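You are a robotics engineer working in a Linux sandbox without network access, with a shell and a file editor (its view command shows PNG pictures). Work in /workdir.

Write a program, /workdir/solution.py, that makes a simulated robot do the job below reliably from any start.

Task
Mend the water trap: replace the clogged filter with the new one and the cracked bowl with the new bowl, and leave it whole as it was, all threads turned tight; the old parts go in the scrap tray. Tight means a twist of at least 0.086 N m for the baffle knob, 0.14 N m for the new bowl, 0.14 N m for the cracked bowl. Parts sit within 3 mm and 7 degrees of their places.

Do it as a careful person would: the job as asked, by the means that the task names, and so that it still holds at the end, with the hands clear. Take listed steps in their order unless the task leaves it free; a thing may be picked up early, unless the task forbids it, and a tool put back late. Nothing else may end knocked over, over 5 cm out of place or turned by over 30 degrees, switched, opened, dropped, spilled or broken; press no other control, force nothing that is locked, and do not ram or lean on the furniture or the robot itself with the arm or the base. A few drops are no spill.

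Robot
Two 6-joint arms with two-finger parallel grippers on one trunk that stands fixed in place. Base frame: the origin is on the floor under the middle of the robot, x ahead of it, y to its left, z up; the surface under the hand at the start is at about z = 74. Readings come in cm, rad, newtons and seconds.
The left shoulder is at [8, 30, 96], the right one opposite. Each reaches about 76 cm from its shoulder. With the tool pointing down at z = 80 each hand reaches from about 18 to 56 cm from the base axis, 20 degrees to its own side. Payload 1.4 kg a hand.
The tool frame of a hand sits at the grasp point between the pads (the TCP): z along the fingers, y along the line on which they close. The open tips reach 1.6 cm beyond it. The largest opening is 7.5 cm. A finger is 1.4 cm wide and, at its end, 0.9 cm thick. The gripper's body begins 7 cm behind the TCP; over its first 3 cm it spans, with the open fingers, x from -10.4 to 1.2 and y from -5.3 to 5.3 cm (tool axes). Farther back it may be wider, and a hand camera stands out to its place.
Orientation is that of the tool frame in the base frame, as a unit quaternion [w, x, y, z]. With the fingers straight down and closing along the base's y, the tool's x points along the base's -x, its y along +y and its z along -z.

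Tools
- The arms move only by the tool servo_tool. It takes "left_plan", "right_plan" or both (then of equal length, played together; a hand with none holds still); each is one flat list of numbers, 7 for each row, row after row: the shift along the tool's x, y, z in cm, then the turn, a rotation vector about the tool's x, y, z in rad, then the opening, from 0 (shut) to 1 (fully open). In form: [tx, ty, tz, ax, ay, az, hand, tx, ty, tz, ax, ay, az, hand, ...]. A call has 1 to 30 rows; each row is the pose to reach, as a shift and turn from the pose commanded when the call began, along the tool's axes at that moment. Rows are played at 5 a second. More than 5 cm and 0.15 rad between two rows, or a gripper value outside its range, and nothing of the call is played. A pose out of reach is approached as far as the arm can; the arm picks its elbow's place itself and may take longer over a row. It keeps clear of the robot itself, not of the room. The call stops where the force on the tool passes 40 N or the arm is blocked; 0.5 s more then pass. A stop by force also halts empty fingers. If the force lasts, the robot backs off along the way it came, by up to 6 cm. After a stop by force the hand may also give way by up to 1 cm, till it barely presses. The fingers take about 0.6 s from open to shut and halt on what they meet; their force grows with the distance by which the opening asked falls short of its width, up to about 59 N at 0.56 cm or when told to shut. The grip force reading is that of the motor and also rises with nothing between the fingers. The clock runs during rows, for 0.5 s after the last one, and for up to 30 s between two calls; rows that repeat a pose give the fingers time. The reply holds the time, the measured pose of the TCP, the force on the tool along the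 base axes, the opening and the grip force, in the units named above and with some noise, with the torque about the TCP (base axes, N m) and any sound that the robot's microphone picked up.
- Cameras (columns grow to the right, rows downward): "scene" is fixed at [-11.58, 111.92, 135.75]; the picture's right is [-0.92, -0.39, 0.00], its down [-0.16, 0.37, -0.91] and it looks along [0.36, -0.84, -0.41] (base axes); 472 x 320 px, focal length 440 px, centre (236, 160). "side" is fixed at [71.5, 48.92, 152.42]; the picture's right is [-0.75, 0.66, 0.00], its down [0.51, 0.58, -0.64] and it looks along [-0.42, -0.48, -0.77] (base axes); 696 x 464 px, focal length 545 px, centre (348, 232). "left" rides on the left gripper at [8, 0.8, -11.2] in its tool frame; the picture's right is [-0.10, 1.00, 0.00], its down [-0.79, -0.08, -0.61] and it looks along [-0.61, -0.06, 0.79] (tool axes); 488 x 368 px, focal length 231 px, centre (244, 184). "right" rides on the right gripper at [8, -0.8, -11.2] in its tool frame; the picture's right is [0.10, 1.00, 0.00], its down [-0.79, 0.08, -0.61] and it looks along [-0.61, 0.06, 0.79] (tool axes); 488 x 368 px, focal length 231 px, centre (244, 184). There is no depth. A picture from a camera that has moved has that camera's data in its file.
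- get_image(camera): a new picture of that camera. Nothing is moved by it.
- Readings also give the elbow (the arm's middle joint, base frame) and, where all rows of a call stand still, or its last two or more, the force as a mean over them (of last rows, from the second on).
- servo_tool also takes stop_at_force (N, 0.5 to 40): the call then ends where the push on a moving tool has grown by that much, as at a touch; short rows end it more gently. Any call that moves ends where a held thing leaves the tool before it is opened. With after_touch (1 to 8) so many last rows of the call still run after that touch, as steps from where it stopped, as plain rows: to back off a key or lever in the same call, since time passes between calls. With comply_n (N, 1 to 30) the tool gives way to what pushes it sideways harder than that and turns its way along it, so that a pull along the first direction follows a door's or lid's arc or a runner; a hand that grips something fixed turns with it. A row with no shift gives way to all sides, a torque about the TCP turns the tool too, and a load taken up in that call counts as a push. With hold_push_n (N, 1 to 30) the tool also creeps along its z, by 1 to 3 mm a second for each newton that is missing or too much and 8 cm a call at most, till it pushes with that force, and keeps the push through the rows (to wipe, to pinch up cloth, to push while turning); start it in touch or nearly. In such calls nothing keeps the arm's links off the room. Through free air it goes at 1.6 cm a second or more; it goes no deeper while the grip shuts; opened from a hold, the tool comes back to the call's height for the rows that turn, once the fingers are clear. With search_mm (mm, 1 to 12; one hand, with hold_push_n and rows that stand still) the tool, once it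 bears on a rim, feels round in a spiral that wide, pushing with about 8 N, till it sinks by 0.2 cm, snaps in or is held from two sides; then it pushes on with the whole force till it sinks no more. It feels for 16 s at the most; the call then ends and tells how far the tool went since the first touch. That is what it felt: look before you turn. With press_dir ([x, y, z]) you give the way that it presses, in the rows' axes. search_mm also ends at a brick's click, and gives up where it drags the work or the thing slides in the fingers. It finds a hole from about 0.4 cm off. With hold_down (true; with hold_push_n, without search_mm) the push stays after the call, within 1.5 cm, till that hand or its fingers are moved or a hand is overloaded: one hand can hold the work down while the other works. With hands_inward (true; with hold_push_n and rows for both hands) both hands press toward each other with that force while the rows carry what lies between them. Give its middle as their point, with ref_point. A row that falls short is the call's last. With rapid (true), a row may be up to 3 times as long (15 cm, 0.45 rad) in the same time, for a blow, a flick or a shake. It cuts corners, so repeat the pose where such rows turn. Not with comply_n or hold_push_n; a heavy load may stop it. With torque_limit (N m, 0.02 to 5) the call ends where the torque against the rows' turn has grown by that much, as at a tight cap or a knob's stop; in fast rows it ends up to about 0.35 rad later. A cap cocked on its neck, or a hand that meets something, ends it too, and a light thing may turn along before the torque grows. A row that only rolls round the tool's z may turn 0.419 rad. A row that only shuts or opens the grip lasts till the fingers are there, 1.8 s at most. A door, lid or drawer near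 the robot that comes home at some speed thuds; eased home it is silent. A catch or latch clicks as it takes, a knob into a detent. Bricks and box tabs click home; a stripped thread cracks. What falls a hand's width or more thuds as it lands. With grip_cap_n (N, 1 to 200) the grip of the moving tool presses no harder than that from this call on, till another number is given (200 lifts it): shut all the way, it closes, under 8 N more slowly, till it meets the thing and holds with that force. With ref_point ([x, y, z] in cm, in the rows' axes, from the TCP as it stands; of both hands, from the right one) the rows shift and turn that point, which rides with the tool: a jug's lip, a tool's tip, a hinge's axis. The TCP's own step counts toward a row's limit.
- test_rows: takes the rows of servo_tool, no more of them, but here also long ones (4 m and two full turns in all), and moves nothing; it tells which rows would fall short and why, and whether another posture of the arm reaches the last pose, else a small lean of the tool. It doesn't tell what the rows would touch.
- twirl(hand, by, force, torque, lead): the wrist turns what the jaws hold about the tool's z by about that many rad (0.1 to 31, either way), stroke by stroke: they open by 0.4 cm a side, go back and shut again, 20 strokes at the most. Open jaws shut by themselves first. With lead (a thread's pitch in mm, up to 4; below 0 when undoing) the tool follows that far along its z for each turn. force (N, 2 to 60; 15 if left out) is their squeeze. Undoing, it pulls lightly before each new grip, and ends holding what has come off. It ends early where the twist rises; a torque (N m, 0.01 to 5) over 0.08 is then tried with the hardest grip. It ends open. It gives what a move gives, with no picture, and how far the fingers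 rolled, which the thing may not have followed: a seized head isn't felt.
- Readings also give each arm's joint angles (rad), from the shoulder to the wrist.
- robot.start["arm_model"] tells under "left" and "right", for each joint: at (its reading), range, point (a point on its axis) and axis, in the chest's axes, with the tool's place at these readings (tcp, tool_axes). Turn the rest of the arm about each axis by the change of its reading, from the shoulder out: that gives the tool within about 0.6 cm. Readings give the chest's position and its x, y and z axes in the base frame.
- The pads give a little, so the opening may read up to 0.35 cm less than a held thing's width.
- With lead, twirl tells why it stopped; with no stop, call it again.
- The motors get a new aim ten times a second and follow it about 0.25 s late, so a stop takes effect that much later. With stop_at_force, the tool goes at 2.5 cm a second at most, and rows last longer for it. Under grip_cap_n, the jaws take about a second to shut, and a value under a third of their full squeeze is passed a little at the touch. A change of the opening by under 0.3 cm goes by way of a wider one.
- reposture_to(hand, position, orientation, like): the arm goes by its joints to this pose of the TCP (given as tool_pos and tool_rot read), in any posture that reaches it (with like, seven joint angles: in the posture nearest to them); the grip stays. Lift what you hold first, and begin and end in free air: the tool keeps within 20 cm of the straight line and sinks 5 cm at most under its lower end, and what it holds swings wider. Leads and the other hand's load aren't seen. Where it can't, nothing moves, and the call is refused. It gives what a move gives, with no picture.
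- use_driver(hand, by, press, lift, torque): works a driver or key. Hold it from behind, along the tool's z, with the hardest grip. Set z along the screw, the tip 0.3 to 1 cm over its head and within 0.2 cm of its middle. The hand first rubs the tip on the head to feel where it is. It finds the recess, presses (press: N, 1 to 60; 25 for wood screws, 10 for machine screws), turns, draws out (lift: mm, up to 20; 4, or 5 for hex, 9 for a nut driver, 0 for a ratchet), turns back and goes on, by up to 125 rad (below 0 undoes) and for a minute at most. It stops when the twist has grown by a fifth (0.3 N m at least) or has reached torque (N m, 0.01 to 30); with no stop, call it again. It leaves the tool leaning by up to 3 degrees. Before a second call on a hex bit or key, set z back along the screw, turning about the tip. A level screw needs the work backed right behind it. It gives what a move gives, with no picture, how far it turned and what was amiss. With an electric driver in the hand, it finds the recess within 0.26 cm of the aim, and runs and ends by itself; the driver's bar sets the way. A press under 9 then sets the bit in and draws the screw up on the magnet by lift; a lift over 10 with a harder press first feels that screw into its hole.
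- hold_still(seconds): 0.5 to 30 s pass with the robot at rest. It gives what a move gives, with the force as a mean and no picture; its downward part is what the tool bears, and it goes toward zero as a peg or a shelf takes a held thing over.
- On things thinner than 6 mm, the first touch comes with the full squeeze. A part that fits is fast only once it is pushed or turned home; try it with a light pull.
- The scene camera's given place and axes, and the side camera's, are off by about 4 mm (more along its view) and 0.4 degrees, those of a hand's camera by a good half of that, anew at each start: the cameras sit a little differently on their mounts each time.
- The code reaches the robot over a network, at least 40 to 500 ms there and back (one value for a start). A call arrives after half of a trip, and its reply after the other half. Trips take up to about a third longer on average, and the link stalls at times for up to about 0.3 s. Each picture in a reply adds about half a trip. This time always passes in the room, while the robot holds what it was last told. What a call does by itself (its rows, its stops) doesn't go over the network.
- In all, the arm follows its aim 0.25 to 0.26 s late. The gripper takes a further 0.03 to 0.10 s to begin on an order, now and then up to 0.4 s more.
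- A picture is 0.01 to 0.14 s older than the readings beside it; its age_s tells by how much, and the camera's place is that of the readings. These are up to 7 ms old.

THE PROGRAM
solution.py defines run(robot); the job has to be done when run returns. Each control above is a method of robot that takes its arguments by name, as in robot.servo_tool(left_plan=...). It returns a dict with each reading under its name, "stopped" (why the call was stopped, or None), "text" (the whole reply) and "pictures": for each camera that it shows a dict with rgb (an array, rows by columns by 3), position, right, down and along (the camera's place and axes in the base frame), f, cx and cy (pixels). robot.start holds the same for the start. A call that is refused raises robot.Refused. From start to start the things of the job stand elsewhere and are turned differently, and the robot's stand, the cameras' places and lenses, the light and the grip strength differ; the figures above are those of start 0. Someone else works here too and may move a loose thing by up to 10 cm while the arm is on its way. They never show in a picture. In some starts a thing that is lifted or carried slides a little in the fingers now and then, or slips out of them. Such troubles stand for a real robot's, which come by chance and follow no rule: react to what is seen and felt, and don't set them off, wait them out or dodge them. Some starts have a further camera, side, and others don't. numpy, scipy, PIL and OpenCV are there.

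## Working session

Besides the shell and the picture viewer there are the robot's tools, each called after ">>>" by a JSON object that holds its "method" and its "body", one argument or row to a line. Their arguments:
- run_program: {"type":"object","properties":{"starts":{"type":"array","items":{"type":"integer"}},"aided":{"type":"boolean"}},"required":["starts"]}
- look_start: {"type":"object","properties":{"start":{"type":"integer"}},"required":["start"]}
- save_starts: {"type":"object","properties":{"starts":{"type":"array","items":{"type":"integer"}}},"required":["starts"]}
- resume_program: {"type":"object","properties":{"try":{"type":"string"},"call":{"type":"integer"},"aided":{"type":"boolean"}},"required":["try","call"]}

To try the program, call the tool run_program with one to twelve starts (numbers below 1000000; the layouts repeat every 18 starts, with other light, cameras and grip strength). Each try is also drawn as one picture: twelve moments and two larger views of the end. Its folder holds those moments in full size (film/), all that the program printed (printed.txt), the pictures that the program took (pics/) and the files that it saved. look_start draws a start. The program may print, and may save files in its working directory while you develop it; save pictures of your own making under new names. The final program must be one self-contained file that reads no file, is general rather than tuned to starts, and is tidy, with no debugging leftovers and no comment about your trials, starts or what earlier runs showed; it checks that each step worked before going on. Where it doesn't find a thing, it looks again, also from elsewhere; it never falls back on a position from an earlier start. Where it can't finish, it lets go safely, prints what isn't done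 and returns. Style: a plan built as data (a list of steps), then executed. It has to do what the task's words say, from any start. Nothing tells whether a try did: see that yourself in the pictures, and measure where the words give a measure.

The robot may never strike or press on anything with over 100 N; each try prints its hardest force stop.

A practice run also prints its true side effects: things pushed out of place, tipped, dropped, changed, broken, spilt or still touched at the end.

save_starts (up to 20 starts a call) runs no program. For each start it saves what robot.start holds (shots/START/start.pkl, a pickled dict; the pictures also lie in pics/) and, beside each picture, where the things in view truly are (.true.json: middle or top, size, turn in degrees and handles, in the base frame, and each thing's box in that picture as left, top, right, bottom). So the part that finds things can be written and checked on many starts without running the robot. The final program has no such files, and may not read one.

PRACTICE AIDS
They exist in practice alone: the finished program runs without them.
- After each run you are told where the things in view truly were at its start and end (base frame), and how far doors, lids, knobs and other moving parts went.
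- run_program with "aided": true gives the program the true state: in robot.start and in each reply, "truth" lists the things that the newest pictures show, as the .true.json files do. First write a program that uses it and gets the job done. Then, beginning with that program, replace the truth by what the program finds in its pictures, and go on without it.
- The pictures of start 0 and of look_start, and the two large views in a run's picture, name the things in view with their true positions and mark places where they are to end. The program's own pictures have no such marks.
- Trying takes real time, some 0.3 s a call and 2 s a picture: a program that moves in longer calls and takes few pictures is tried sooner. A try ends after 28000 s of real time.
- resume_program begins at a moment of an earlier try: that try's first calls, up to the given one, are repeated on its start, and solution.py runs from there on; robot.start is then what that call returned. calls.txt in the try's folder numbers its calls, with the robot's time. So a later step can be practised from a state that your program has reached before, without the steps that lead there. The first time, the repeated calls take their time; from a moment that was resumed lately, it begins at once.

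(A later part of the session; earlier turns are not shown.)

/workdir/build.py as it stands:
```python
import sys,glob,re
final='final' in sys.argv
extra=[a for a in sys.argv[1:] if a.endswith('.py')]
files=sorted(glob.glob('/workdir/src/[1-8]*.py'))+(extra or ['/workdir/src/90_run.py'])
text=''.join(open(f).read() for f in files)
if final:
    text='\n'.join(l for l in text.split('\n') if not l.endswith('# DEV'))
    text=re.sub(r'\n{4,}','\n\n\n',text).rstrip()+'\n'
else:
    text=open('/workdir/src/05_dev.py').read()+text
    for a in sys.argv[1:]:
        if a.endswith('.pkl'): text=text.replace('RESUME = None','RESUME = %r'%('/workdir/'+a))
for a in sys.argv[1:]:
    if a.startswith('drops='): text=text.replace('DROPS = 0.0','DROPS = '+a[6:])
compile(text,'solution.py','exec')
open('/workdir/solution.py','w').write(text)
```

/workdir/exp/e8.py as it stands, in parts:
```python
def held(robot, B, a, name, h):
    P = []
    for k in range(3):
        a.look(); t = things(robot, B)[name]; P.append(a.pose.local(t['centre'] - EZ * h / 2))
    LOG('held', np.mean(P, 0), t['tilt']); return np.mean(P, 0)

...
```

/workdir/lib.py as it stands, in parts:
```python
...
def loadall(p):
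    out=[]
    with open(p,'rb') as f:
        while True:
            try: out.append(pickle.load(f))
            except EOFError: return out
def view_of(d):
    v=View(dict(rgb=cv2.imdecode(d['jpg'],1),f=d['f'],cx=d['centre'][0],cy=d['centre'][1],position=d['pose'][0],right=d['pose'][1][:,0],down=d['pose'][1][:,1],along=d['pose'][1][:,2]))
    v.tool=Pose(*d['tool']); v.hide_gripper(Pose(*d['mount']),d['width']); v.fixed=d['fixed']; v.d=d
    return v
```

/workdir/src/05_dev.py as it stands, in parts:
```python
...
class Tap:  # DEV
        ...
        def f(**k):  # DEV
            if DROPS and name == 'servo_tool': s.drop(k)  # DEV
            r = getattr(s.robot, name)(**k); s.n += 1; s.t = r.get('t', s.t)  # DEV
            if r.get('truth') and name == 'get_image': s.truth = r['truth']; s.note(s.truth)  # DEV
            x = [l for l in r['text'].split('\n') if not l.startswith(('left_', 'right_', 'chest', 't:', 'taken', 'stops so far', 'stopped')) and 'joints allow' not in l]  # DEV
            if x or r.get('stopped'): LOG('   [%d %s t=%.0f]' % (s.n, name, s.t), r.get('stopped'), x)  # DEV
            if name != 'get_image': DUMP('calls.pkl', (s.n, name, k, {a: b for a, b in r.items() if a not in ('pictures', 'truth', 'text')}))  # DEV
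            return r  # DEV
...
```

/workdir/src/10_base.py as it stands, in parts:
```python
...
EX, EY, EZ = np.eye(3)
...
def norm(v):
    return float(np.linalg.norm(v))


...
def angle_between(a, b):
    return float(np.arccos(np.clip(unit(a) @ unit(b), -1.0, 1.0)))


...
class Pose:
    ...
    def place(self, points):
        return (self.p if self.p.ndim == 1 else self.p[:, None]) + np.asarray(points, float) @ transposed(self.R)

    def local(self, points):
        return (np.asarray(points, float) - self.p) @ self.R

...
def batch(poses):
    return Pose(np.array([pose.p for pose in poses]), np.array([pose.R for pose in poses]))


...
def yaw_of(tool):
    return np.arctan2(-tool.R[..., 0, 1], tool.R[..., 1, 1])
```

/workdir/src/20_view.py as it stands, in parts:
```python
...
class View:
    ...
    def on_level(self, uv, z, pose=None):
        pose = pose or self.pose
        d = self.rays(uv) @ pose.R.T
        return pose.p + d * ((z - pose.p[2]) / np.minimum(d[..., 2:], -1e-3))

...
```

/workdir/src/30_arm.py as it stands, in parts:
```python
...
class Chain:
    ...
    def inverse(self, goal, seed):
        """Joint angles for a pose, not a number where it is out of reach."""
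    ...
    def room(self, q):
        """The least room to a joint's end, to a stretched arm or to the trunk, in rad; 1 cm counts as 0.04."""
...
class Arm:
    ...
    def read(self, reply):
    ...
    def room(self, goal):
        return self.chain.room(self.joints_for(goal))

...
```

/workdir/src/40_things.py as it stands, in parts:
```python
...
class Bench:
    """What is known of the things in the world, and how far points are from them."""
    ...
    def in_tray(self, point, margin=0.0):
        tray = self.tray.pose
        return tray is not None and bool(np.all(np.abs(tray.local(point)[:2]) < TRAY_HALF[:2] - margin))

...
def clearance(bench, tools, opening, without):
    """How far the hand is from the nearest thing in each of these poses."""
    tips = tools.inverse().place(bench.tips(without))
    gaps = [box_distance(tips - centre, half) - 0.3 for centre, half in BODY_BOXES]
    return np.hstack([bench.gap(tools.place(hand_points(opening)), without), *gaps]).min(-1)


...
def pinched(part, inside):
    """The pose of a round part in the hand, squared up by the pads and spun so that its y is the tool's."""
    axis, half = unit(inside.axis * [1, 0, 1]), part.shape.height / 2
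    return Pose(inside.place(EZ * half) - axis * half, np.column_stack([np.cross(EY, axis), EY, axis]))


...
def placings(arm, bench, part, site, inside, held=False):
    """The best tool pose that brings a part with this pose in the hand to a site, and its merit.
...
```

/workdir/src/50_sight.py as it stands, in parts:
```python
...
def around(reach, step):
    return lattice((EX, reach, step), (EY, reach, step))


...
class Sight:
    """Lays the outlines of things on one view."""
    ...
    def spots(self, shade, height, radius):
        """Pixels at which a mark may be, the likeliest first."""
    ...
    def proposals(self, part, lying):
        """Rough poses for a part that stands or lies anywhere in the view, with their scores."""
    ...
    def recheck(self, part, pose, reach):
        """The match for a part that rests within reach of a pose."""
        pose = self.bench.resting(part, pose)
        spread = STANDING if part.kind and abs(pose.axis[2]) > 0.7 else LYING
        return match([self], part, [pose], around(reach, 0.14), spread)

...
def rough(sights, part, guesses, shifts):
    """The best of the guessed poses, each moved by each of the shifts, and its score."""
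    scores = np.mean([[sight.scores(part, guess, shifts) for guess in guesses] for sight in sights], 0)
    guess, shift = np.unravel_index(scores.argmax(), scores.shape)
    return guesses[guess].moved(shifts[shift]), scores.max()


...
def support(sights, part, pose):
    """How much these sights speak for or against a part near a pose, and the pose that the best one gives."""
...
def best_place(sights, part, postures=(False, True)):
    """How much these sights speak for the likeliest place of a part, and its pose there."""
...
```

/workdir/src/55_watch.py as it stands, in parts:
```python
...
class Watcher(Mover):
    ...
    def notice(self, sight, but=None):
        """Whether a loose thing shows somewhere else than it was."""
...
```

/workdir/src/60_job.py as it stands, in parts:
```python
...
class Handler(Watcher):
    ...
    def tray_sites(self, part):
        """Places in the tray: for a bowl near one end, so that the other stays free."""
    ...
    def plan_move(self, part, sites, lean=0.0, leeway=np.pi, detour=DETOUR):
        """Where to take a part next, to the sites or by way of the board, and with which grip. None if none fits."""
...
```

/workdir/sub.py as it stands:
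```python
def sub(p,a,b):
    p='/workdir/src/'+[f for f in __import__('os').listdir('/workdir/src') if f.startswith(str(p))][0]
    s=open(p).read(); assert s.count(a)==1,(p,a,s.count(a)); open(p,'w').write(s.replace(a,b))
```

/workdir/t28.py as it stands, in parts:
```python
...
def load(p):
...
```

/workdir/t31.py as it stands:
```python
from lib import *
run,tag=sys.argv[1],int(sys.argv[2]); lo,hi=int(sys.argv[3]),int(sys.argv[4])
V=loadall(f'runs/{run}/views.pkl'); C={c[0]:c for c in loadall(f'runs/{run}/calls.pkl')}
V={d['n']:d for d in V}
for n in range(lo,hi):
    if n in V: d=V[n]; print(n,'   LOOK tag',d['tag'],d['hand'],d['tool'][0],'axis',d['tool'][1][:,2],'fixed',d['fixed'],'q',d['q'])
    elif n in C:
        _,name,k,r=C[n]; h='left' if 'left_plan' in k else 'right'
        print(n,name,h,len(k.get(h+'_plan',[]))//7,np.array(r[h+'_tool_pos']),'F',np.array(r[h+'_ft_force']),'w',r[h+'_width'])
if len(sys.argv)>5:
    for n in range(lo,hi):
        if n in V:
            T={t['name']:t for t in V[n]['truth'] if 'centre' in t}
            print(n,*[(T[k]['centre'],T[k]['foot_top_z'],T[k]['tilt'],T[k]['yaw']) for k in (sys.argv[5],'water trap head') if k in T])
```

View /workdir/view/047_start294.png

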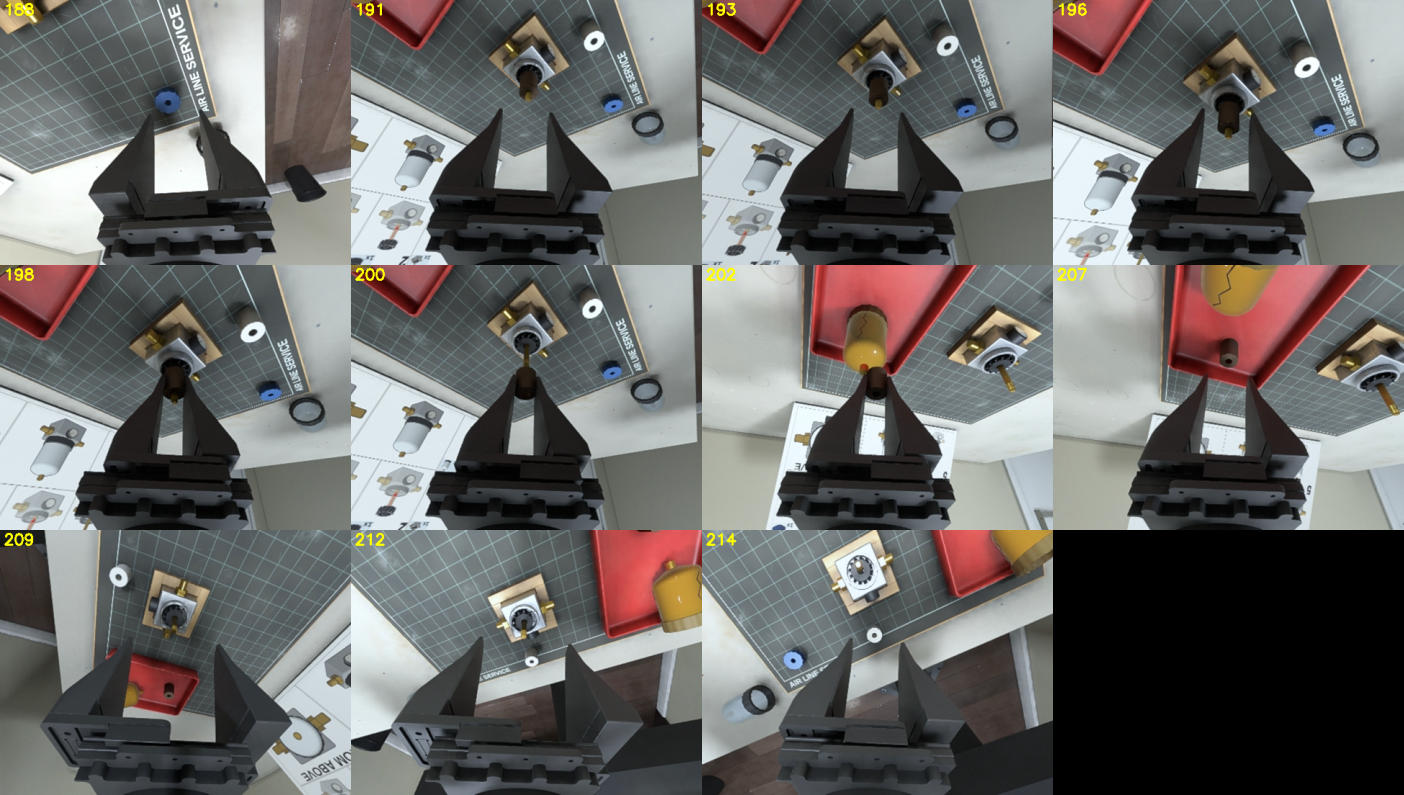

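```bash
cd /workdir && python3 build.py && cat lib.py | cut -c1-200 && cat > t55.py <<'EOF'
# final views over the tray: support at the remembered pose, and free search
from lib import *
import types, copy
m = types.ModuleType('<run_path>'); m.__dict__.update(globals()); sys.modules['<run_path>'] = m
for run in sorted(sum([glob.glob('runs/%s*' % r) for r in sys.argv[1].split(',')], [])):
    st = glob.glob(run + '/state_12_*.pkl')
    if not st: continue
    job = pickle.load(open(st[0], 'rb'))[0]; b = job.bench
    for n, p in Bench().parts.items(): q = b.parts[n]; q.kind, q.shape, q.marks, q.enough = p.kind, p.shape, p.marks, p.enough
    b.tray.shape, b.tray.enough = Bench().tray.shape, Bench().tray.enough
    V = [d for d in loadall(run + '/views.pkl') if d['tag'] == 12][:2]
    S = [Sight(view_of(d), np.median([a for a in job.arms if a.name == d['hand']][0].mat_colours, 0), b) for d in V]
    T = {t['name']: t for d in V for t in d['truth'] if 'centre' in t}
    out = []
    for part in (b.tray, b.parts['cracked bowl'], b.parts['clogged filter']):
        keep = part.pose
        qs = [s.recheck(part, keep, 0.7) for s in S]
        sup = support(S, part, keep)[0]
        part.pose = None
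        v, pose = best_place(S, part)
        err = norm((pose.place(EZ * part.shape.height / 2) - (np.array(T[part.name]['centre']) - V[0]['true_board']))[:2]) if pose and part.name in T else -1
        part.pose = keep
        out.append('%s q %s sup %.2f free %.2f err %.1f' % (part.name[:5], ' '.join('%.2f/%.1f' % (f.quality, f.shown) for f in qs), sup, v, err))
    print(run[5:], ' | '.join(out), flush=True)
EOF
(python3 t55.py 044,047 > /tmp/a.txt 2>&1 &  python3 t55.py 041,042 > /tmp/b.txt 2>&1; wait); cat /tmp/a.txt /tmp/b.txt
```

```text
import sys,glob,pickle,numpy as np
exec(open('/workdir/src/05_dev.py').read())
LOG=print
for f in sorted(glob.glob('/workdir/src/[1-8]*.py')): exec(compile(open(f).read(),f,'exec'))
def loadall(p):
    out=[]
    with open(p,'rb') as f:
        while True:
            try: out.append(pickle.load(f))
            except EOFError: return out
def view_of(d):
    v=View(dict(rgb=cv2.imdecode(d['jpg'],1),f=d['f'],cx=d['centre'][0],cy=d['centre'][1],position=d['pose'][0],right=d['pose'][1][:,0],down=d['pose'][1][:,1],along=d['pose'][1][:,2]))
    v.tool=Pose(*d['tool']); v.hide_gripper(Pose(*d['mount']),d['width']); v.fixed=d['fixed']; v.d=d
    return v
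044_start300 scrap q 0.99/1.0 1.00/1.0 sup 0.89 free 0.00 err -1.0 | crack q 0.56/1.0 0.49/1.0 sup 0.25 free 0.25 err 0.0 | clogg q 0.96/1.0 0.83/1.0 sup 0.83 free 0.83 err 0.1
044_start301 scrap q 0.87/0.9 1.00/1.0 sup 0.77 free 0.77 err 0.1 | crack q 0.74/1.0 0.62/1.0 sup 0.50 free 0.50 err 0.1 | clogg q 0.90/1.0 0.76/1.0 sup 0.73 free 0.73 err 0.1
044_start302 scrap q 0.99/0.9 0.97/1.0 sup 0.84 free 0.84 err 0.0 | crack q 0.68/1.0 0.54/1.0 sup 0.37 free 0.37 err 0.1 | clogg q 0.81/1.0 0.90/1.0 sup 0.76 free 0.75 err 0.1
044_start303 scrap q 0.93/0.9 0.99/1.0 sup 0.85 free 0.85 err 0.0 | crack q 0.65/1.0 0.61/1.0 sup 0.44 free 0.44 err 0.0 | clogg q 0.91/1.0 0.82/1.0 sup 0.79 free 0.79 err 0.1
044_start304 scrap q 0.90/0.9 1.00/1.0 sup 0.81 free 0.81 err 0.0 | crack q 0.76/1.0 0.70/1.0 sup 0.60 free 0.61 err 0.0 | clogg q 0.87/1.0 0.76/1.0 sup 0.71 free 0.71 err 0.1
044_start305 scrap q 0.95/1.0 1.00/1.0 sup 0.86 free 0.86 err 0.1 | crack q 0.58/1.0 0.59/1.0 sup 0.37 free 0.36 err 0.1 | clogg q 0.87/1.0 0.85/1.0 sup 0.79 free 0.79 err 0.1
044_start306 scrap q 0.93/0.9 0.99/1.0 sup 0.80 free 0.81 err 0.0 | crack q 0.66/1.0 0.52/1.0 sup 0.34 free 0.34 err 0.1 | clogg q 0.77/1.0 0.94/1.0 sup 0.73 free 0.73 err 0.1
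047_start262 scrap q 1.00/0.9 1.00/1.0 sup 0.89 free 0.00 err -1.0 | crack q 0.56/1.0 0.63/1.0 sup 0.38 free 0.38 err 0.0 | clogg q 0.85/1.0 0.90/1.0 sup 0.80 free 0.80 err 0.1
047_start280 scrap q 1.00/1.0 0.97/1.0 sup 0.85 free 0.00 err -1.0 | crack q 0.62/1.0 0.63/1.0 sup 0.42 free 0.42 err 0.1 | clogg q 0.79/1.0 0.83/1.0 sup 0.67 free 0.67 err 0.1
047_start294 scrap q 0.75/0.9 0.79/1.0 sup 0.50 free 0.50 err 0.1 | crack q 0.02/1.0 0.00/0.0 sup -0.66 free 0.00 err -1.0 | clogg q 0.93/1.0 0.90/1.0 sup 0.86 free 0.86 err 0.1
047_start298 scrap q 1.00/0.9 0.98/1.0 sup 0.89 free 0.00 err -1.0 | crack q 0.59/1.0 0.57/1.0 sup 0.36 free 0.36 err 0.1 | clogg q 0.81/0.9 0.87/1.0 sup 0.75 free 0.75 err 0.0
047_start310 scrap q 1.00/0.9 0.91/1.0 sup 0.83 free 0.00 err -1.0 | crack q 0.49/1.0 0.64/1.0 sup 0.33 free 0.32 err 0.0 | clogg q 0.86/1.0 0.84/1.0 sup 0.77 free 0.76 err 0.1
047_start316 scrap q 0.98/1.0 0.98/1.0 sup 0.85 free 0.00 err -1.0 | crack q 0.69/1.0 0.65/1.0 sup 0.50 free 0.50 err 0.1 | clogg q 0.92/1.0 0.75/1.0 sup 0.72 free 0.72 err 0.0
041_start205 scrap q 0.89/1.0 0.89/1.0 sup 0.69 free 0.70 err 0.0 | crack q 0.58/1.0 0.60/1.0 sup 0.34 free 0.34 err 0.0 | clogg q 0.93/1.0 0.74/1.0 sup 0.74 free 0.72 err 0.1
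041_start208 scrap q 1.00/1.0 1.00/1.0 sup 0.92 free 0.00 err -1.0 | crack q 0.59/1.0 0.59/1.0 sup 0.38 free 0.37 err 0.1 | clogg q 0.88/1.0 0.82/1.0 sup 0.77 free 0.77 err 0.1
041_start209 scrap q 0.91/0.9 0.96/1.0 sup 0.76 free 0.77 err 0.1 | crack q 0.62/1.0 0.49/1.0 sup 0.29 free 0.28 err 0.0 | clogg q 0.80/1.0 0.89/1.0 sup 0.73 free 0.73 err 0.1
041_start210 scrap q 0.99/1.0 0.92/1.0 sup 0.83 free 0.00 err -1.0 | crack q 0.55/1.0 0.56/1.0 sup 0.30 free 0.32 err 0.1 | clogg q 0.92/1.0 0.91/1.0 sup 0.88 free 0.87 err 0.0
041_start211 scrap q 0.81/0.9 1.00/1.0 sup 0.71 free 0.00 err -1.0 | crack q 0.74/1.0 0.69/1.0 sup 0.57 free 0.57 err 0.0 | clogg q 0.83/1.0 0.79/1.0 sup 0.66 free 0.66 err 0.0
041_start212 scrap q 0.93/0.8 0.99/1.0 sup 0.85 free 0.86 err 0.0 | crack q 0.66/1.0 0.51/1.0 sup 0.35 free 0.35 err 0.1 | clogg q 0.73/1.0 0.92/1.0 sup 0.76 free 0.75 err 0.1
042_start202 scrap q 0.99/0.9 0.90/1.0 sup 0.80 free 0.00 err -1.0 | crack q 0.42/1.0 0.67/1.0 sup 0.27 free 0.28 err 0.0 | clogg q 0.90/1.0 0.74/1.0 sup 0.69 free 0.69 err 0.1
042_start203 scrap q 0.95/0.9 0.98/1.0 sup 0.86 free 0.86 err 0.2 | crack q 0.66/1.0 0.66/1.0 sup 0.50 free 0.51 err 0.1 | clogg q 0.78/1.0 0.76/1.0 sup 0.64 free 0.64 err 0.1
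042_start204 scrap q 0.89/0.9 1.00/1.0 sup 0.80 free 0.00 err -1.0 | crack q 0.41/1.0 0.52/1.0 sup 0.14 free 0.14 err 0.2 | clogg q 0.92/1.0 0.83/1.0 sup 0.79 free 0.79 err 0.0
042_start206 scrap q 0.87/0.9 0.87/0.9 sup 0.69 free 0.00 err -1.0 | crack q 0.54/1.0 0.67/1.0 sup 0.40 free 0.40 err 0.0 | clogg q 0.90/1.0 0.88/1.0 sup 0.84 free 0.84 err 0.1
042_start207 scrap q 0.95/0.9 1.00/1.0 sup 0.86 free 0.86 err 0.0 | crack q 0.71/1.0 0.51/1.0 sup 0.39 free 0.51 err 0.0 | clogg q 0.91/1.0 0.82/1.0 sup 0.79 free 0.79 err 0.0
042_start213 scrap q 0.93/0.9 0.99/1.0 sup 0.81 free 0.82 err 0.0 | crack q 0.66/1.0 0.57/1.0 sup 0.40 free 0.40 err 0.0 | clogg q 0.93/1.0 0.82/1.0 sup 0.79 free 0.79 err 0.0
042_start222 scrap q 0.98/0.9 1.00/1.0 sup 0.88 free 0.00 err -1.0 | crack q 0.46/1.0 0.54/1.0 sup 0.20 free 0.20 err 0.2 | clogg q 0.95/1.0 0.78/1.0 sup 0.78 free 0.77 err 0.1
```

```bash
cd /workdir && cat > t56.py <<'EOF'
from lib import *
import types, copy
m = types.ModuleType('<run_path>'); m.__dict__.update(globals()); sys.modules['<run_path>'] = m
for run in sys.argv[1:]:
    run='runs/'+run
    job = pickle.load(open(glob.glob(run + '/state_12_*.pkl')[0], 'rb'))[0]; b = job.bench
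    b.tray.shape, b.tray.enough = Bench().tray.shape, Bench().tray.enough
    V = [d for d in loadall(run + '/views.pkl') if d['tag'] == 12][:2]
    S = [Sight(view_of(d), np.median([a for a in job.arms if a.name == d['hand']][0].mat_colours, 0), b) for d in V]
    keep = b.tray.pose; b.tray.pose = None
    for s in S:
        print(run, [s.view.on_level(uv, 1.2)[:2] - keep.p[:2] for uv in s.spots('red', 1.2, 5.0)])
        print('   ', [(p.p[:2] - keep.p[:2], round(float(sc), 2)) for p, sc in s.proposals(b.tray, False)])
EOF
python3 t56.py 047_start316 044_start300 042_start206 044_start301
```

```text
runs/047_start316 [array([-3.37,  0.3 ])]
    [(array([-1.77,  1.9 ]), 0.86)]
runs/047_start316 [array([-4.21, -1.8 ]), array([5.92, 5.2 ]), array([ 6.  , -5.63])]
    [(array([-1.81,  0.2 ]), 0.84), (array([5.92, 2.8 ]), 0.32), (array([ 4.4 , -4.03]), 0.34)]
runs/044_start300 [array([2.99, 1.57]), array([-6.41,  5.65])]
    [(array([ 0.99, -0.03]), 1.03), (array([-4.01,  3.25]), 0.38)]
runs/044_start300 [array([3.64, 0.01]), array([-9.12, -4.47])]
    [(array([1.24, 0.01]), 0.97), (array([-6.72, -2.07]), 0.24)]
runs/042_start206 [array([-4.56,  2.61]), array([6.75, 2.6 ])]
    [(array([-2.16,  0.21]), 0.71), (array([4.75, 0.2 ]), 0.71)]
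runs/042_start206 [array([-4.4 ,  0.41])]
    [(array([-2.  ,  0.01]), 1.1)]
runs/044_start301 [array([2.71, 0.43])]
    [(array([3.91, 0.03]), 1.03)]
runs/044_start301 [array([ 1.4, -2.2]), array([-8.72, -3.46])]
    [(array([-0.2, -0.2]), 1.46), (array([-6.32, -1.46]), 0.52)]
```

```bash
cd /workdir && python3 - <<'EOF'
from sub import sub
sub(50, '''                yield rough([self], part, guesses, around(0.3 + 0.45 * abs(radius), 0.18 if part.kind else 0.4))
''','''                shifts = around(0.3 + 0.45 * abs(radius), 0.18) if part.kind else around(radius, 0.4)
                yield rough([self], part, guesses, shifts)
''')
EOF
(python3 t55.py 044,047 > /tmp/a.txt 2>&1 &  python3 t55.py 041,042 > /tmp/b.txt 2>&1; wait); cat /tmp/a.txt /tmp/b.txt | cut -d'|' -f1 | awk '{print $1,$7,$9,$11}' | column -c 160; head -20 t50.py | cut -c1-200; head -20 t51.py | cut -c1-200
```

```text
from lib import *
import types
m = types.ModuleType('<run_path>'); m.__dict__.update(globals()); sys.modules['<run_path>'] = m
rows = {True: [], False: []}
for run in sorted(glob.glob('runs/042_*')):
    job = pickle.load(open(sorted(glob.glob(run + '/state_1_*.pkl'))[0], 'rb'))[0]
    tray = job.bench.tray; tray.shape = Bench().tray.shape
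    with open(run + '/views.pkl','rb') as f:
        k = 0
        while True:
            try: d=pickle.load(f)
            except EOFError: break
            T = {t['name']: t for t in d['truth'] or [] if 'centre' in t}
            k += 1
            if 'scrap tray' not in T or not d['fixed'] or d['n'] < 37 or k % 3: continue
            v = view_of(d); arm = [a for a in job.arms if a.name == d['hand']][0]
            s = Sight(v, np.median(arm.mat_colours, 0), job.bench)
            true = Pose(at_height(np.array(T['scrap tray']['centre']) - d['true_board'], 0.0), turn(EZ * np.radians(T['scrap tray']['yaw'] + 90)))
            e, c = s.edges(tray, true); e = e[v.shows(v.pixels(e.points))]
            if len(e.points) < 30: continue
from lib import *
import types
m = types.ModuleType('<run_path>'); m.__dict__.update(globals()); sys.modules['<run_path>'] = m
R = []
for run in sorted(glob.glob('runs/042_*') + glob.glob('runs/038_*')):
    job = pickle.load(open(sorted(glob.glob(run + '/state_1_*.pkl'))[0], 'rb'))[0]
    tray = job.bench.tray; tray.shape = Bench().tray.shape
    with open(run + '/views.pkl','rb') as f:
        k = 0
        while True:
            try: d=pickle.load(f)
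            except EOFError: break
            T = {t['name']: t for t in d['truth'] or [] if 'centre' in t}
            k += 1
            if 'scrap tray' not in T or d['n'] < 37 or k % 3: continue
            v = view_of(d); arm = [a for a in job.arms if a.name == d['hand']][0]
            s = Sight(v, np.median(arm.mat_colours, 0), job.bench)
            true = Pose(at_height(np.array(T['scrap tray']['centre']) - d['true_board'], 0.0), turn(EZ * np.radians(T['scrap tray']['yaw'] + 90)))
            if s.shown(tray, true) < 0.3: continue
            f1 = s.recheck(tray, true.moved(np.array([0.2, -0.15, 0])), 0.7)bash: column: command not found
```

```bash
cd /workdir && cat /tmp/a.txt /tmp/b.txt | cut -d'|' -f1 | awk '{printf "%s:%s/%s/%s  ", substr($1,10),$7,$9,$11}'; echo
cat > t57.py <<'EOF'
# stress: notice() on many views, with things in the tray included; reports every move that it would believe
from lib import *
import types, copy, time
m = types.ModuleType('<run_path>'); m.__dict__.update(globals()); sys.modules['<run_path>'] = m
for run in sorted(sum([glob.glob('runs/%s*' % r) for r in sys.argv[1].split(',')], [])):
    st = sorted(glob.glob(run + '/state_*.pkl'), key=lambda p: int(p.split('_')[-1][:-4]))
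    out, count, t0 = [], 0, time.time()
    V = [d for d in loadall(run + '/views.pkl') if d['tag'] != '' and d['tag'] >= 3 and d['tool'][0][2] > 7]
    for d in V[::int(sys.argv[2])]:
        job = pickle.load(open([p for p in st if int(p.split('_')[-1][:-4]) <= d['n']][-1], 'rb'))[0]; b = job.bench
        for n, p in Bench().parts.items(): q = b.parts[n]; q.kind, q.shape, q.marks, q.enough = p.kind, p.shape, p.marks, p.enough
        b.tray.shape, b.tray.enough = Bench().tray.shape, Bench().tray.enough
        s = Sight(view_of(d), np.median([a for a in job.arms if a.name == d['hand']][0].mat_colours, 0), b)
        count += 1
        for part in (b.tray, b.parts['cracked bowl'], b.parts['clogged filter']):
            if part.pose is None or not b.in_tray(part.middle) or support([s], part, part.pose)[0] > 0: continue
            v, pose = best_place([s], part, (False,))
            if v > 0.05 and norm(pose.p - part.pose.p) > 0.5: out.append('%s n%d step %d v %.2f at %s' % (part.name, d['n'], d['tag'], v, pose.p))
    print(run[5:], count, '%.0fs' % (time.time() - t0), out, flush=True)
EOF
(timeout 500 python3 t57.py 044,047_start294 2 > /tmp/a.txt 2>&1 & timeout 500 python3 t57.py 042,047_start316 2 > /tmp/b.txt 2>&1; wait); cat /tmp/a.txt /tmp/b.txt | cut -c1-700
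```

```text
300:0.89/0.89/0.0  301:0.77/0.77/0.1  302:0.84/0.84/0.0  303:0.85/0.85/0.0  304:0.81/0.81/0.0  305:0.86/0.86/0.1  306:0.80/0.81/0.0  262:0.89/0.89/0.0  280:0.85/0.85/0.1  294:0.50/0.50/0.1  298:0.89/0.90/0.0  310:0.83/0.83/0.0  316:0.85/0.86/0.1  205:0.69/0.69/0.0  208:0.92/0.92/0.0  209:0.76/0.77/0.1  210:0.83/0.83/0.0  211:0.71/0.71/0.0  212:0.85/0.86/0.0  202:0.80/0.80/0.0  203:0.86/0.86/0.2  204:0.80/0.80/0.0  206:0.69/0.70/0.1  207:0.86/0.86/0.0  213:0.81/0.81/0.0  222:0.88/0.88/0.1  
044_start300 45 22s ['clogged filter n266 step 8 v 0.07 at [-27.67   9.17  -1.  ]', 'clogged filter n269 step 8 v 0.12 at [-21.85   6.36  -0.98]', 'clogged filter n275 step 8 v 0.07 at [-27.48   9.11  -0.96]', 'clogged filter n283 step 8 v 0.10 at [-21.86   6.37  -0.99]', 'clogged filter n417 step 10 v 0.19 at [ 5.69 23.1  -1.03]', 'clogged filter n428 step 10 v 0.12 at [ 3.15 18.41 -0.05]']
044_start301 41 15s ['clogged filter n402 step 10 v 0.08 at [-9.79 35.33 -1.03]']
044_start302 39 12s ['clogged filter n407 step 10 v 0.13 at [ 3.77 13.51  0.  ]', 'clogged filter n411 step 10 v 0.13 at [ 3.64 13.23  0.  ]']
044_start303 35 14s ['scrap tray n357 step 9 v 0.09 at [ -6.57 -15.05   0.  ]', 'clogged filter n390 step 10 v 0.17 at [-9.61 15.02 -0.01]', 'clogged filter n396 step 10 v 0.15 at [-8.85 14.47  0.02]', 'clogged filter n403 step 10 v 0.12 at [-21.73  10.84  -1.  ]']
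044_start304 35 11s ['cracked bowl n381 step 10 v 0.05 at [-10.71  -9.63   0.41]', 'clogged filter n407 step 10 v 0.09 at [-21.8    7.53  -0.98]']
044_start305 42 15s ['clogged filter n410 step 10 v 0.15 at [ 3.77 13.6  -0.04]', 'clogged filter n424 step 10 v 0.12 at [ 2.37 12.24 -0.01]', 'clogged filter n533 step 12 v 0.12 at [-22.65  18.52  -0.98]']
044_start306 35 14s ['clogged filter n384 step 10 v 0.14 at [ 0.56 15.41  0.01]', 'clogged filter n391 step 10 v 0.12 at [ 0.88 15.15  0.01]']
047_start294 37 18s ['clogged filter n405 step 10 v 0.06 at [-30.19   8.57  -1.01]']
042_start202 42 15s ['clogged filter n288 step 8 v 0.06 at [-21.78  -2.66  -1.  ]', 'clogged filter n308 step 9 v 0.08 at [-21.65  -5.9   -1.  ]', 'clogged filter n324 step 9 v 0.10 at [-21.68  -5.97  -0.99]', 'clogged filter n340 step 9 v 0.06 at [-21.67  -5.9   -1.01]', 'clogged filter n356 step 9 v 0.06 at [-21.66  -5.88  -1.01]', 'clogged filter n391 step 9 v 0.07 at [-32.83   6.58  -0.96]', 'clogged filter n414 step 10 v 0.16 at [4.23 9.51 0.39]', 'clogged filter n503 step 12 v 0.13 at [-21.94   9.5   -0.99]', 'clogged filter n521 step 12 v 0.07 at [-21.92 -19.16  -1.  ]']
042_start203 35 10s []
042_start204 42 15s ['clogged filter n540 step 12 v 0.16 at [-28.7   14.87  -1.02]']
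042_start206 52 13s ['clogged filter n372 step 8 v 0.06 at [-21.76  -9.8   -1.02]']
042_start207 37 14s ['clogged filter n253 step 7 v 0.07 at [-21.23   7.11  -0.99]', 'clogged filter n301 step 8 v 0.07 at [-21.42  -5.88  -0.98]', 'clogged filter n420 step 10 v 0.13 at [ 4.44 13.23 -0.02]', 'clogged filter n427 step 10 v 0.08 at [ 3.66 12.84 -0.01]']
042_start213 35 13s ['clogged filter n397 step 10 v 0.14 at [-10.02  14.62  -0.01]', 'clogged filter n404 step 10 v 0.12 at [-9.43 14.08 -0.02]']
042_start222 34 11s []
047_start316 43 13s ['scrap tray n113 step 3 v 0.09 at [ -6.53 -15.06   0.  ]', 'scrap tray n129 step 3 v 0.09 at [ -6.53 -15.06   0.  ]', 'clogged filter n370 step 9 v 0.07 at [-21.81  -4.66  -1.01]']
```

View /workdir/view/047_start280.png

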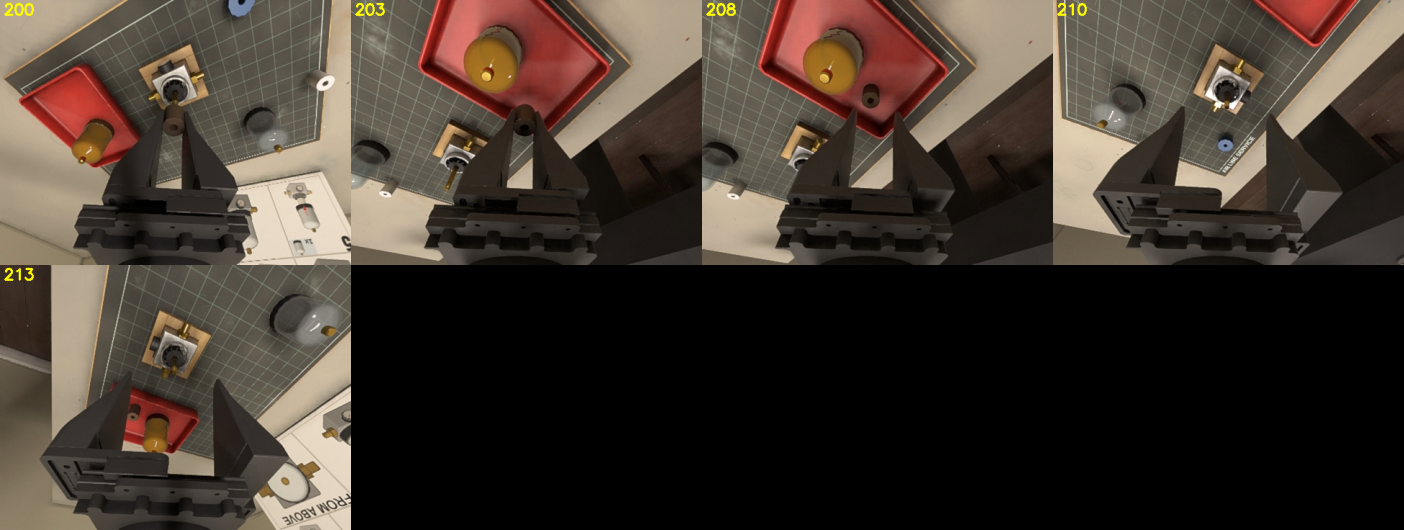

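```bash
cd /workdir && awk '/===== 2/{f=1} /===== 3/{f=0} /===== 5/{f=1} /===== 6/{f=0} f' runs/047_start280/log.txt | grep -v '^fix\|^spot' | cut -c1-200; python3 t31.py 047_start280 5 200 210
```

```text
===== 2 put the cracked bowl in the scrap tray
SAVED 2 at call 77 t=254 cpu 35
travel right [ -2.39 -13.18  10.11] yaw 2.1 lift 2 short 0.00
   in hand cracked bowl q 0.62 of 0.51 shift 0.01 err E[ 0.01 -0.07  0.01] t0 w 4.05
   confirm scrap tray q 1.00 shown 0.70 (array([-0.02,  0.05, -0.01]), 'E[ 0.01  0.02 -0.01] t0')
   confirm cracked bowl q 0.66 shown 1.00 (array([-0.08, -0.07,  0.12]), 'E[ 0.08 -0.09  0.1 ] t0')
===== 5 put the clogged filter in the scrap tray
SAVED 5 at call 188 t=596 cpu 60
choose clogged filter 5.65 ('right', array([-5.12,  1.54,  6.45]), array([ 0.,  0., -1.]), 2.2, 0.0)
travel right [-5.12  1.54 10.95] yaw -0.5 lift 2 short 0.00
   confirm clogged filter q 0.61 shown 0.95 (array([0.01, 0.09, 0.01]), 'E[0.02 0.06 0.01] t0')
   confirm clogged filter q 0.71 shown 0.96 (array([-0.11, -0.04,  0.02]), 'E[-0.08  0.02  0.02] t0')
   confirm clogged filter q 0.65 shown 0.94 (array([-0.02,  0.03,  0.02]), 'E[-0.08  0.04  0.02] t0')
   at the part, miss [-0.08  0.03  0.08]
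   gripped clogged filter 1.82
   confirm clogged filter q 0.60 shown 0.95 (array([0.05, 0.05, 0.02]), 'E[-0.03  0.    0.02] t0')
   in hand clogged filter q 0.84 of 0.60 shift 0.04 err E[-0.01  0.06  0.02] t1 w 1.82
travel right [ -6.97 -11.43   7.1 ] yaw 2.1 lift 2 short 0.00
   in hand clogged filter q 0.65 of 0.60 shift 0.01 err E[ 0.03 -0.04  0.  ] t1 w 1.82
   confirm scrap tray q 1.00 shown 0.64 (array([-0.02, -0.06,  0.01]), 'E[-0.01 -0.04  0.01] t0')
   confirm clogged filter q 0.86 shown 1.00 (array([ 0.19,  0.37, -0.06]), 'E[-0.06  0.05 -0.06] t0')
200    LOOK tag 5 right [-5.19  1.55 10.91] axis [-0.01 -0.01 -1.  ] fixed True q [0.43 0.91 0.98 1.28 1.6  0.98]
201 servo_tool right 30 [ 43.82 -21.19  83.67] F [1.2 1.9 0.6] w 1.82
202 servo_tool right 6 [ 43.37 -21.38  82.3 ] F [ 0.3 -0.3  1.8] w 1.82
203    LOOK tag 5 right [ -7.08 -11.07   7.2 ] axis [-0.01  0.01 -1.  ] fixed True q [ 0.35  0.55  1.77  0.84  1.59 -1.72]
204 servo_tool right 8 [ 43.27 -21.76  78.01] F [-1.5  0.3  2.2] w 1.82
205 servo_tool right 1 [ 43.23 -21.62  78.02] F [ 1.3 -0.2  1.1] w 1.82
206 servo_tool right 3 [ 43.21 -21.62  78.04] F [1.7 0.2 0.1] w 3.43
207 servo_tool right 7 [ 43.27 -21.75  82.51] F [-0.2  0.1 -2.3] w 3.43
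208    LOOK tag 5 right [ -7.2  -11.45   7.32] axis [-0.01  0.   -1.  ] fixed True q [ 0.34  0.55  1.76  0.86  1.6  -1.73]
209 servo_tool right 15 [45.57 -8.81 86.29] F [-5.2 -3.3 -0.8] w 7.49
```

```bash
cd /workdir && cat > t58.py <<'EOF'
# replay the choice of tray places for both old parts
from lib import *
import types, copy, time
m = types.ModuleType('<run_path>'); m.__dict__.update(globals()); sys.modules['<run_path>'] = m
LOG = lambda *a: None
verbose = len(sys.argv) > 2
for run in sorted(sum([glob.glob('runs/%s*' % r) for r in sys.argv[1].split(',')], [])):
    job = pickle.load(open(glob.glob(run + '/state_2_*.pkl')[0], 'rb'))[0]; b = job.bench
    if not job.held: continue
    out = []
    def best(job, arm, part, inside):
        opts = [(site, cost, *placings(arm, job.bench, part, site, inside, True)) for site, cost in job.tray_sites(part)]
        if verbose:
            for site, cost, tool, merit in opts: print('  ', part.name, job.bench.tray.pose.local(site.p), 'cost %.2f merit %.2f yaw %.1f gap %.2f room %.2f' % (cost, merit, yaw_of(tool), clearance(job.bench, batch([tool]), part.kind.width + 1.6, part)[0], arm.room(tool)))
        site, _, tool, merit = max(opts, key=lambda o: o[3] - o[1])
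        out.append('%s at %s gap %.2f tilt %.2f' % (part.name[:7], job.bench.tray.pose.local(site.p)[:2], clearance(job.bench, batch([tool]), part.kind.width + 1.6, part)[0], angle_between((tool @ inside).axis, EZ)))
        return site
    site = best(job, job.held.arm, job.held.part, job.held.inside)
    job = pickle.load(open(glob.glob(run + '/state_5_*.pkl')[0], 'rb'))[0]; b = job.bench
    b.parts['cracked bowl'].pose = site
    part = b.parts['clogged filter']; t0 = time.time()
    goal, (arm, tool, opening) = job.plan_move(part, job.tray_sites)
    best(job, arm, part, pinched(part, tool.inverse() @ part.pose))
    print(run[5:], out, goal.__name__, arm.name, '%.1fs' % (time.time() - t0), flush=True)
EOF
python3 t58.py 047_start280 v; python3 t58.py 044,047,042,041
```

```text
   cracked bowl [0.  0.  0.4] cost -1.25 merit 2.95 yaw 2.1 gap 1.89 room 0.27
   cracked bowl [-1.95  0.    0.4 ] cost -1.25 merit 2.95 yaw 2.1 gap 1.62 room 0.29
   cracked bowl [ 1.95 -0.    0.4 ] cost -1.25 merit 2.95 yaw 2.1 gap 1.72 room 0.26
   cracked bowl [-1.95 -0.95  0.4 ] cost -0.98 merit 2.95 yaw 2.1 gap 1.62 room 0.26
   cracked bowl [ 1.95 -0.95  0.4 ] cost -0.98 merit 2.95 yaw 2.1 gap 1.72 room 0.24
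   cracked bowl [1.95 0.95 0.4 ] cost -0.98 merit 2.95 yaw 2.1 gap 1.37 room 0.28
   cracked bowl [-1.95  0.95  0.4 ] cost -0.98 merit 2.95 yaw 2.1 gap 1.37 room 0.31
   cracked bowl [ 0.   -0.95  0.4 ] cost -0.97 merit 2.95 yaw 2.1 gap 1.80 room 0.25
choose clogged filter 4.95 ('right', array([-5.34,  1.27,  6.37]), array([ 0.26,  0.15, -0.96]), 2.2, 0.0)
   clogged filter [-5.15 -0.    0.4 ] cost -0.50 merit -1.00 yaw -0.0 gap 0.44 room 0.27
   clogged filter [5.15 0.   0.4 ] cost -0.50 merit 2.15 yaw -0.0 gap 0.49 room 0.43
   clogged filter [-5.15  1.57  0.4 ] cost -0.50 merit -0.86 yaw -0.0 gap 0.44 room 0.28
   clogged filter [-5.15 -1.57  0.4 ] cost -0.50 merit -1.00 yaw -0.0 gap 0.44 room 0.26
   clogged filter [ 5.15 -1.57  0.4 ] cost -0.50 merit 2.15 yaw -0.0 gap 0.49 room 0.44
   clogged filter [5.15 1.57 0.4 ] cost -0.50 merit 2.15 yaw -0.0 gap 0.49 room 0.42
047_start280 ['cracked at [0. 0.] gap 1.89 tilt 0.00', 'clogged at [5.15 0.  ] gap 0.49 tilt 0.00'] tray_sites right 9.0s
choose clogged filter 5.17 ('left', array([-5.37,  1.67,  6.37]), array([ 0.26, -0.15, -0.96]), 2.2, 0.0)
041_start202 ['cracked at [1.95 0.  ] gap 1.47 tilt 0.00', 'clogged at [5.15 0.  ] gap 0.49 tilt 0.00'] tray_sites left 10.3s
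choose clogged filter 5.05 ('left', array([-5.35,  1.68,  6.37]), array([ 0.26, -0.15, -0.96]), 2.2, 0.0)
041_start203 ['cracked at [0. 0.] gap 1.85 tilt 0.00', 'clogged at [5.15 1.57] gap 0.49 tilt 0.00'] tray_sites left 9.6sTraceback (most recent call last):
  File "/workdir/t58.py", line 8, in <module>
    job = pickle.load(open(glob.glob(run + '/state_2_*.pkl')[0], 'rb'))[0]; b = job.bench
                           ~~~~~~~~~~~~~~~~~~~~~~~~~~~~~~~~~^^^
IndexError: list index out of range
```

```bash
cd /workdir && python3 - <<'EOF'
s=open('t58.py').read()
s=s.replace("LOG = lambda *a: None\n","import lib; lib.LOG = lambda *a: None\ndef load(p):\n    job = pickle.load(open(glob.glob(p)[0], 'rb'))[0]\n    for n, p in Bench().parts.items(): q = job.bench.parts[n]; q.kind, q.shape, q.marks, q.enough = p.kind, p.shape, p.marks, p.enough\n    return job\n")
s=s.replace("    job = pickle.load(open(glob.glob(run + '/state_2_*.pkl')[0], 'rb'))[0]; b = job.bench","    if not glob.glob(run + '/state_5_*.pkl'): continue\n    job = load(run + '/state_2_*.pkl'); b = job.bench")
s=s.replace("pickle.load(open(glob.glob(run + '/state_5_*.pkl')[0], 'rb'))[0]","load(run + '/state_5_*.pkl')")
open('t58.py','w').write(s)
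EOF
python3 t58.py 047_start280 v; (python3 t58.py 044,047 > /tmp/a.txt 2>&1 &  python3 t58.py 041_start20[589],041_start21,042 > /tmp/b.txt 2>&1; wait); cat /tmp/a.txt /tmp/b.txt
```

```text
   cracked bowl [-3.9  -0.95  0.4 ] cost -0.50 merit 2.23 yaw -0.5 gap 0.65 room 0.49
   cracked bowl [-3.9   0.95  0.4 ] cost -0.50 merit 2.37 yaw -0.5 gap 0.82 room 0.48
   cracked bowl [3.9  0.95 0.4 ] cost -0.50 merit 2.24 yaw -0.5 gap 0.66 room 0.26
   cracked bowl [3.9 0.  0.4] cost -0.50 merit 2.65 yaw -0.3 gap 1.32 room 0.24
   cracked bowl [ 3.9  -0.95  0.4 ] cost -0.50 merit 2.27 yaw 0.5 gap 0.62 room 0.25
   cracked bowl [-3.9 -0.   0.4] cost -0.50 merit 2.71 yaw -0.3 gap 1.43 room 0.47
   cracked bowl [ 1.95 -0.    0.4 ] cost -0.28 merit 2.95 yaw 2.1 gap 1.72 room 0.26
   cracked bowl [-1.95  0.    0.4 ] cost -0.28 merit 2.95 yaw 2.1 gap 1.62 room 0.29
   clogged filter [-2.57  1.57  0.4 ] cost -0.83 merit 2.21 yaw 2.1 gap 0.31 room 0.34
   clogged filter [-2.57 -1.57  0.4 ] cost -0.82 merit -0.58 yaw -1.6 gap 0.15 room 0.50
   clogged filter [-2.57  0.    0.4 ] cost -0.69 merit 0.60 yaw 2.4 gap 0.44 room 0.02
   clogged filter [-5.15 -0.    0.4 ] cost -0.50 merit -0.80 yaw -0.0 gap 0.68 room 0.41
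   clogged filter [-5.15  1.57  0.4 ] cost -0.50 merit -0.84 yaw -0.3 gap 0.17 room 0.42
   clogged filter [-5.15 -1.57  0.4 ] cost -0.50 merit -1.27 yaw -0.0 gap 0.11 room 0.40
047_start280 ['cracked at [ 1.95 -0.  ] gap 1.72 tilt 0.00', 'clogged at [-2.57  1.57] gap 0.31 tilt 0.00'] tray_sites right 5.3s
044_start300 ['cracked at [-3.9  0. ] gap 1.24 tilt 0.25', 'clogged at [ 2.58 -0.  ] gap 0.80 tilt 0.00'] tray_sites right 14.3s
044_start301 ['cracked at [-3.9  0. ] gap 1.58 tilt 0.00', 'clogged at [ 2.57 -0.  ] gap 0.76 tilt 0.00'] tray_sites left 5.1s
044_start302 ['cracked at [3.9 0. ] gap 1.42 tilt 0.00', 'clogged at [-2.58 -1.58] gap 0.79 tilt 0.00'] tray_sites left 5.3s
044_start303 ['cracked at [ 3.9 -0. ] gap 1.30 tilt 0.00', 'clogged at [-2.58  1.57] gap 0.76 tilt 0.00'] tray_sites right 3.1s
044_start304 ['cracked at [-3.9 -0. ] gap 1.29 tilt 0.00', 'clogged at [ 2.57 -0.  ] gap 0.76 tilt 0.00'] tray_sites left 5.2s
044_start305 ['cracked at [3.9 0. ] gap 1.28 tilt 0.00', 'clogged at [-2.58  0.  ] gap 0.75 tilt 0.00'] tray_sites right 3.3s
044_start306 ['cracked at [3.9 0. ] gap 1.26 tilt 0.00', 'clogged at [-2.58 -1.57] gap 0.76 tilt 0.00'] tray_sites left 4.9s
047_start262 ['cracked at [1.95 0.  ] gap 1.82 tilt 0.00', 'clogged at [-2.57  1.57] gap 0.31 tilt 0.00'] tray_sites right 6.2s
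047_start280 ['cracked at [ 1.95 -0.  ] gap 1.72 tilt 0.00', 'clogged at [-2.57  1.57] gap 0.31 tilt 0.00'] tray_sites right 11.5s
047_start294 ['cracked at [-3.9   0.95] gap 0.62 tilt 0.25', 'clogged at [ 2.58 -0.  ] gap 2.04 tilt 0.00'] tray_sites right 23.7s
047_start298 ['cracked at [1.95 0.  ] gap 1.70 tilt 0.00', 'clogged at [-2.57  1.57] gap 0.31 tilt 0.00'] tray_sites right 6.0s
047_start310 ['cracked at [ 3.9 -0. ] gap 1.44 tilt 0.00', 'clogged at [-2.58 -0.  ] gap 0.75 tilt 0.00'] tray_sites left 6.0s
047_start316 ['cracked at [ 1.95 -0.  ] gap 1.79 tilt 0.00', 'clogged at [-2.58  1.57] gap 0.31 tilt 0.00'] tray_sites right 3.5s
041_start205 ['cracked at [3.9 0. ] gap 1.30 tilt 0.00', 'clogged at [-2.58 -1.58] gap 0.76 tilt 0.00'] tray_sites right 2.9s
041_start208 ['cracked at [ 1.95 -0.  ] gap 1.65 tilt 0.00', 'clogged at [-2.58  1.58] gap 0.31 tilt 0.00'] tray_sites right 5.2s
041_start209 ['cracked at [ 3.9 -0. ] gap 1.19 tilt 0.00', 'clogged at [-2.57 -1.58] gap 0.59 tilt 0.00'] tray_sites left 5.2s
041_start210 ['cracked at [-3.9 -0. ] gap 1.26 tilt 0.25', 'clogged at [2.57 1.57] gap 0.80 tilt 0.00'] tray_sites right 13.4s
041_start211 ['cracked at [-3.9  0. ] gap 1.32 tilt 0.00', 'clogged at [ 2.57 -0.  ] gap 0.76 tilt 0.00'] tray_sites left 5.1s
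041_start212 ['cracked at [ 3.9 -0. ] gap 1.45 tilt 0.00', 'clogged at [-2.57 -1.57] gap 0.82 tilt 0.00'] tray_sites left 5.6s
041_start213 ['cracked at [ 3.9 -0. ] gap 1.18 tilt 0.00', 'clogged at [-2.58  1.57] gap 0.80 tilt 0.00'] tray_sites right 3.5s
042_start202 ['cracked at [ 3.9 -0. ] gap 1.38 tilt 0.00', 'clogged at [-2.58  0.  ] gap 0.75 tilt 0.00'] tray_sites left 6.7s
042_start203 ['cracked at [-3.9  0. ] gap 1.52 tilt 0.00', 'clogged at [ 2.58 -0.  ] gap 0.76 tilt 0.00'] tray_sites left 5.6s
042_start204 ['cracked at [-3.9   0.95] gap 0.49 tilt 0.25', 'clogged at [2.58 0.  ] gap 2.07 tilt 0.00'] tray_sites right 22.1s
042_start206 ['cracked at [1.95 0.  ] gap 1.61 tilt 0.00', 'clogged at [-2.57  1.57] gap 0.75 tilt 0.00'] tray_sites left 6.0s
042_start207 ['cracked at [ 3.9 -0. ] gap 1.30 tilt 0.00', 'clogged at [-2.58  1.57] gap 0.67 tilt 0.00'] tray_sites right 3.5s
042_start213 ['cracked at [ 3.9 -0. ] gap 1.19 tilt 0.00', 'clogged at [-2.58  1.58] gap 0.80 tilt 0.00'] tray_sites right 3.9s
042_start222 ['cracked at [-3.9   0.95] gap 0.48 tilt 0.25', 'clogged at [2.58 0.  ] gap 2.01 tilt 0.00'] tray_sites right 14.9s
```

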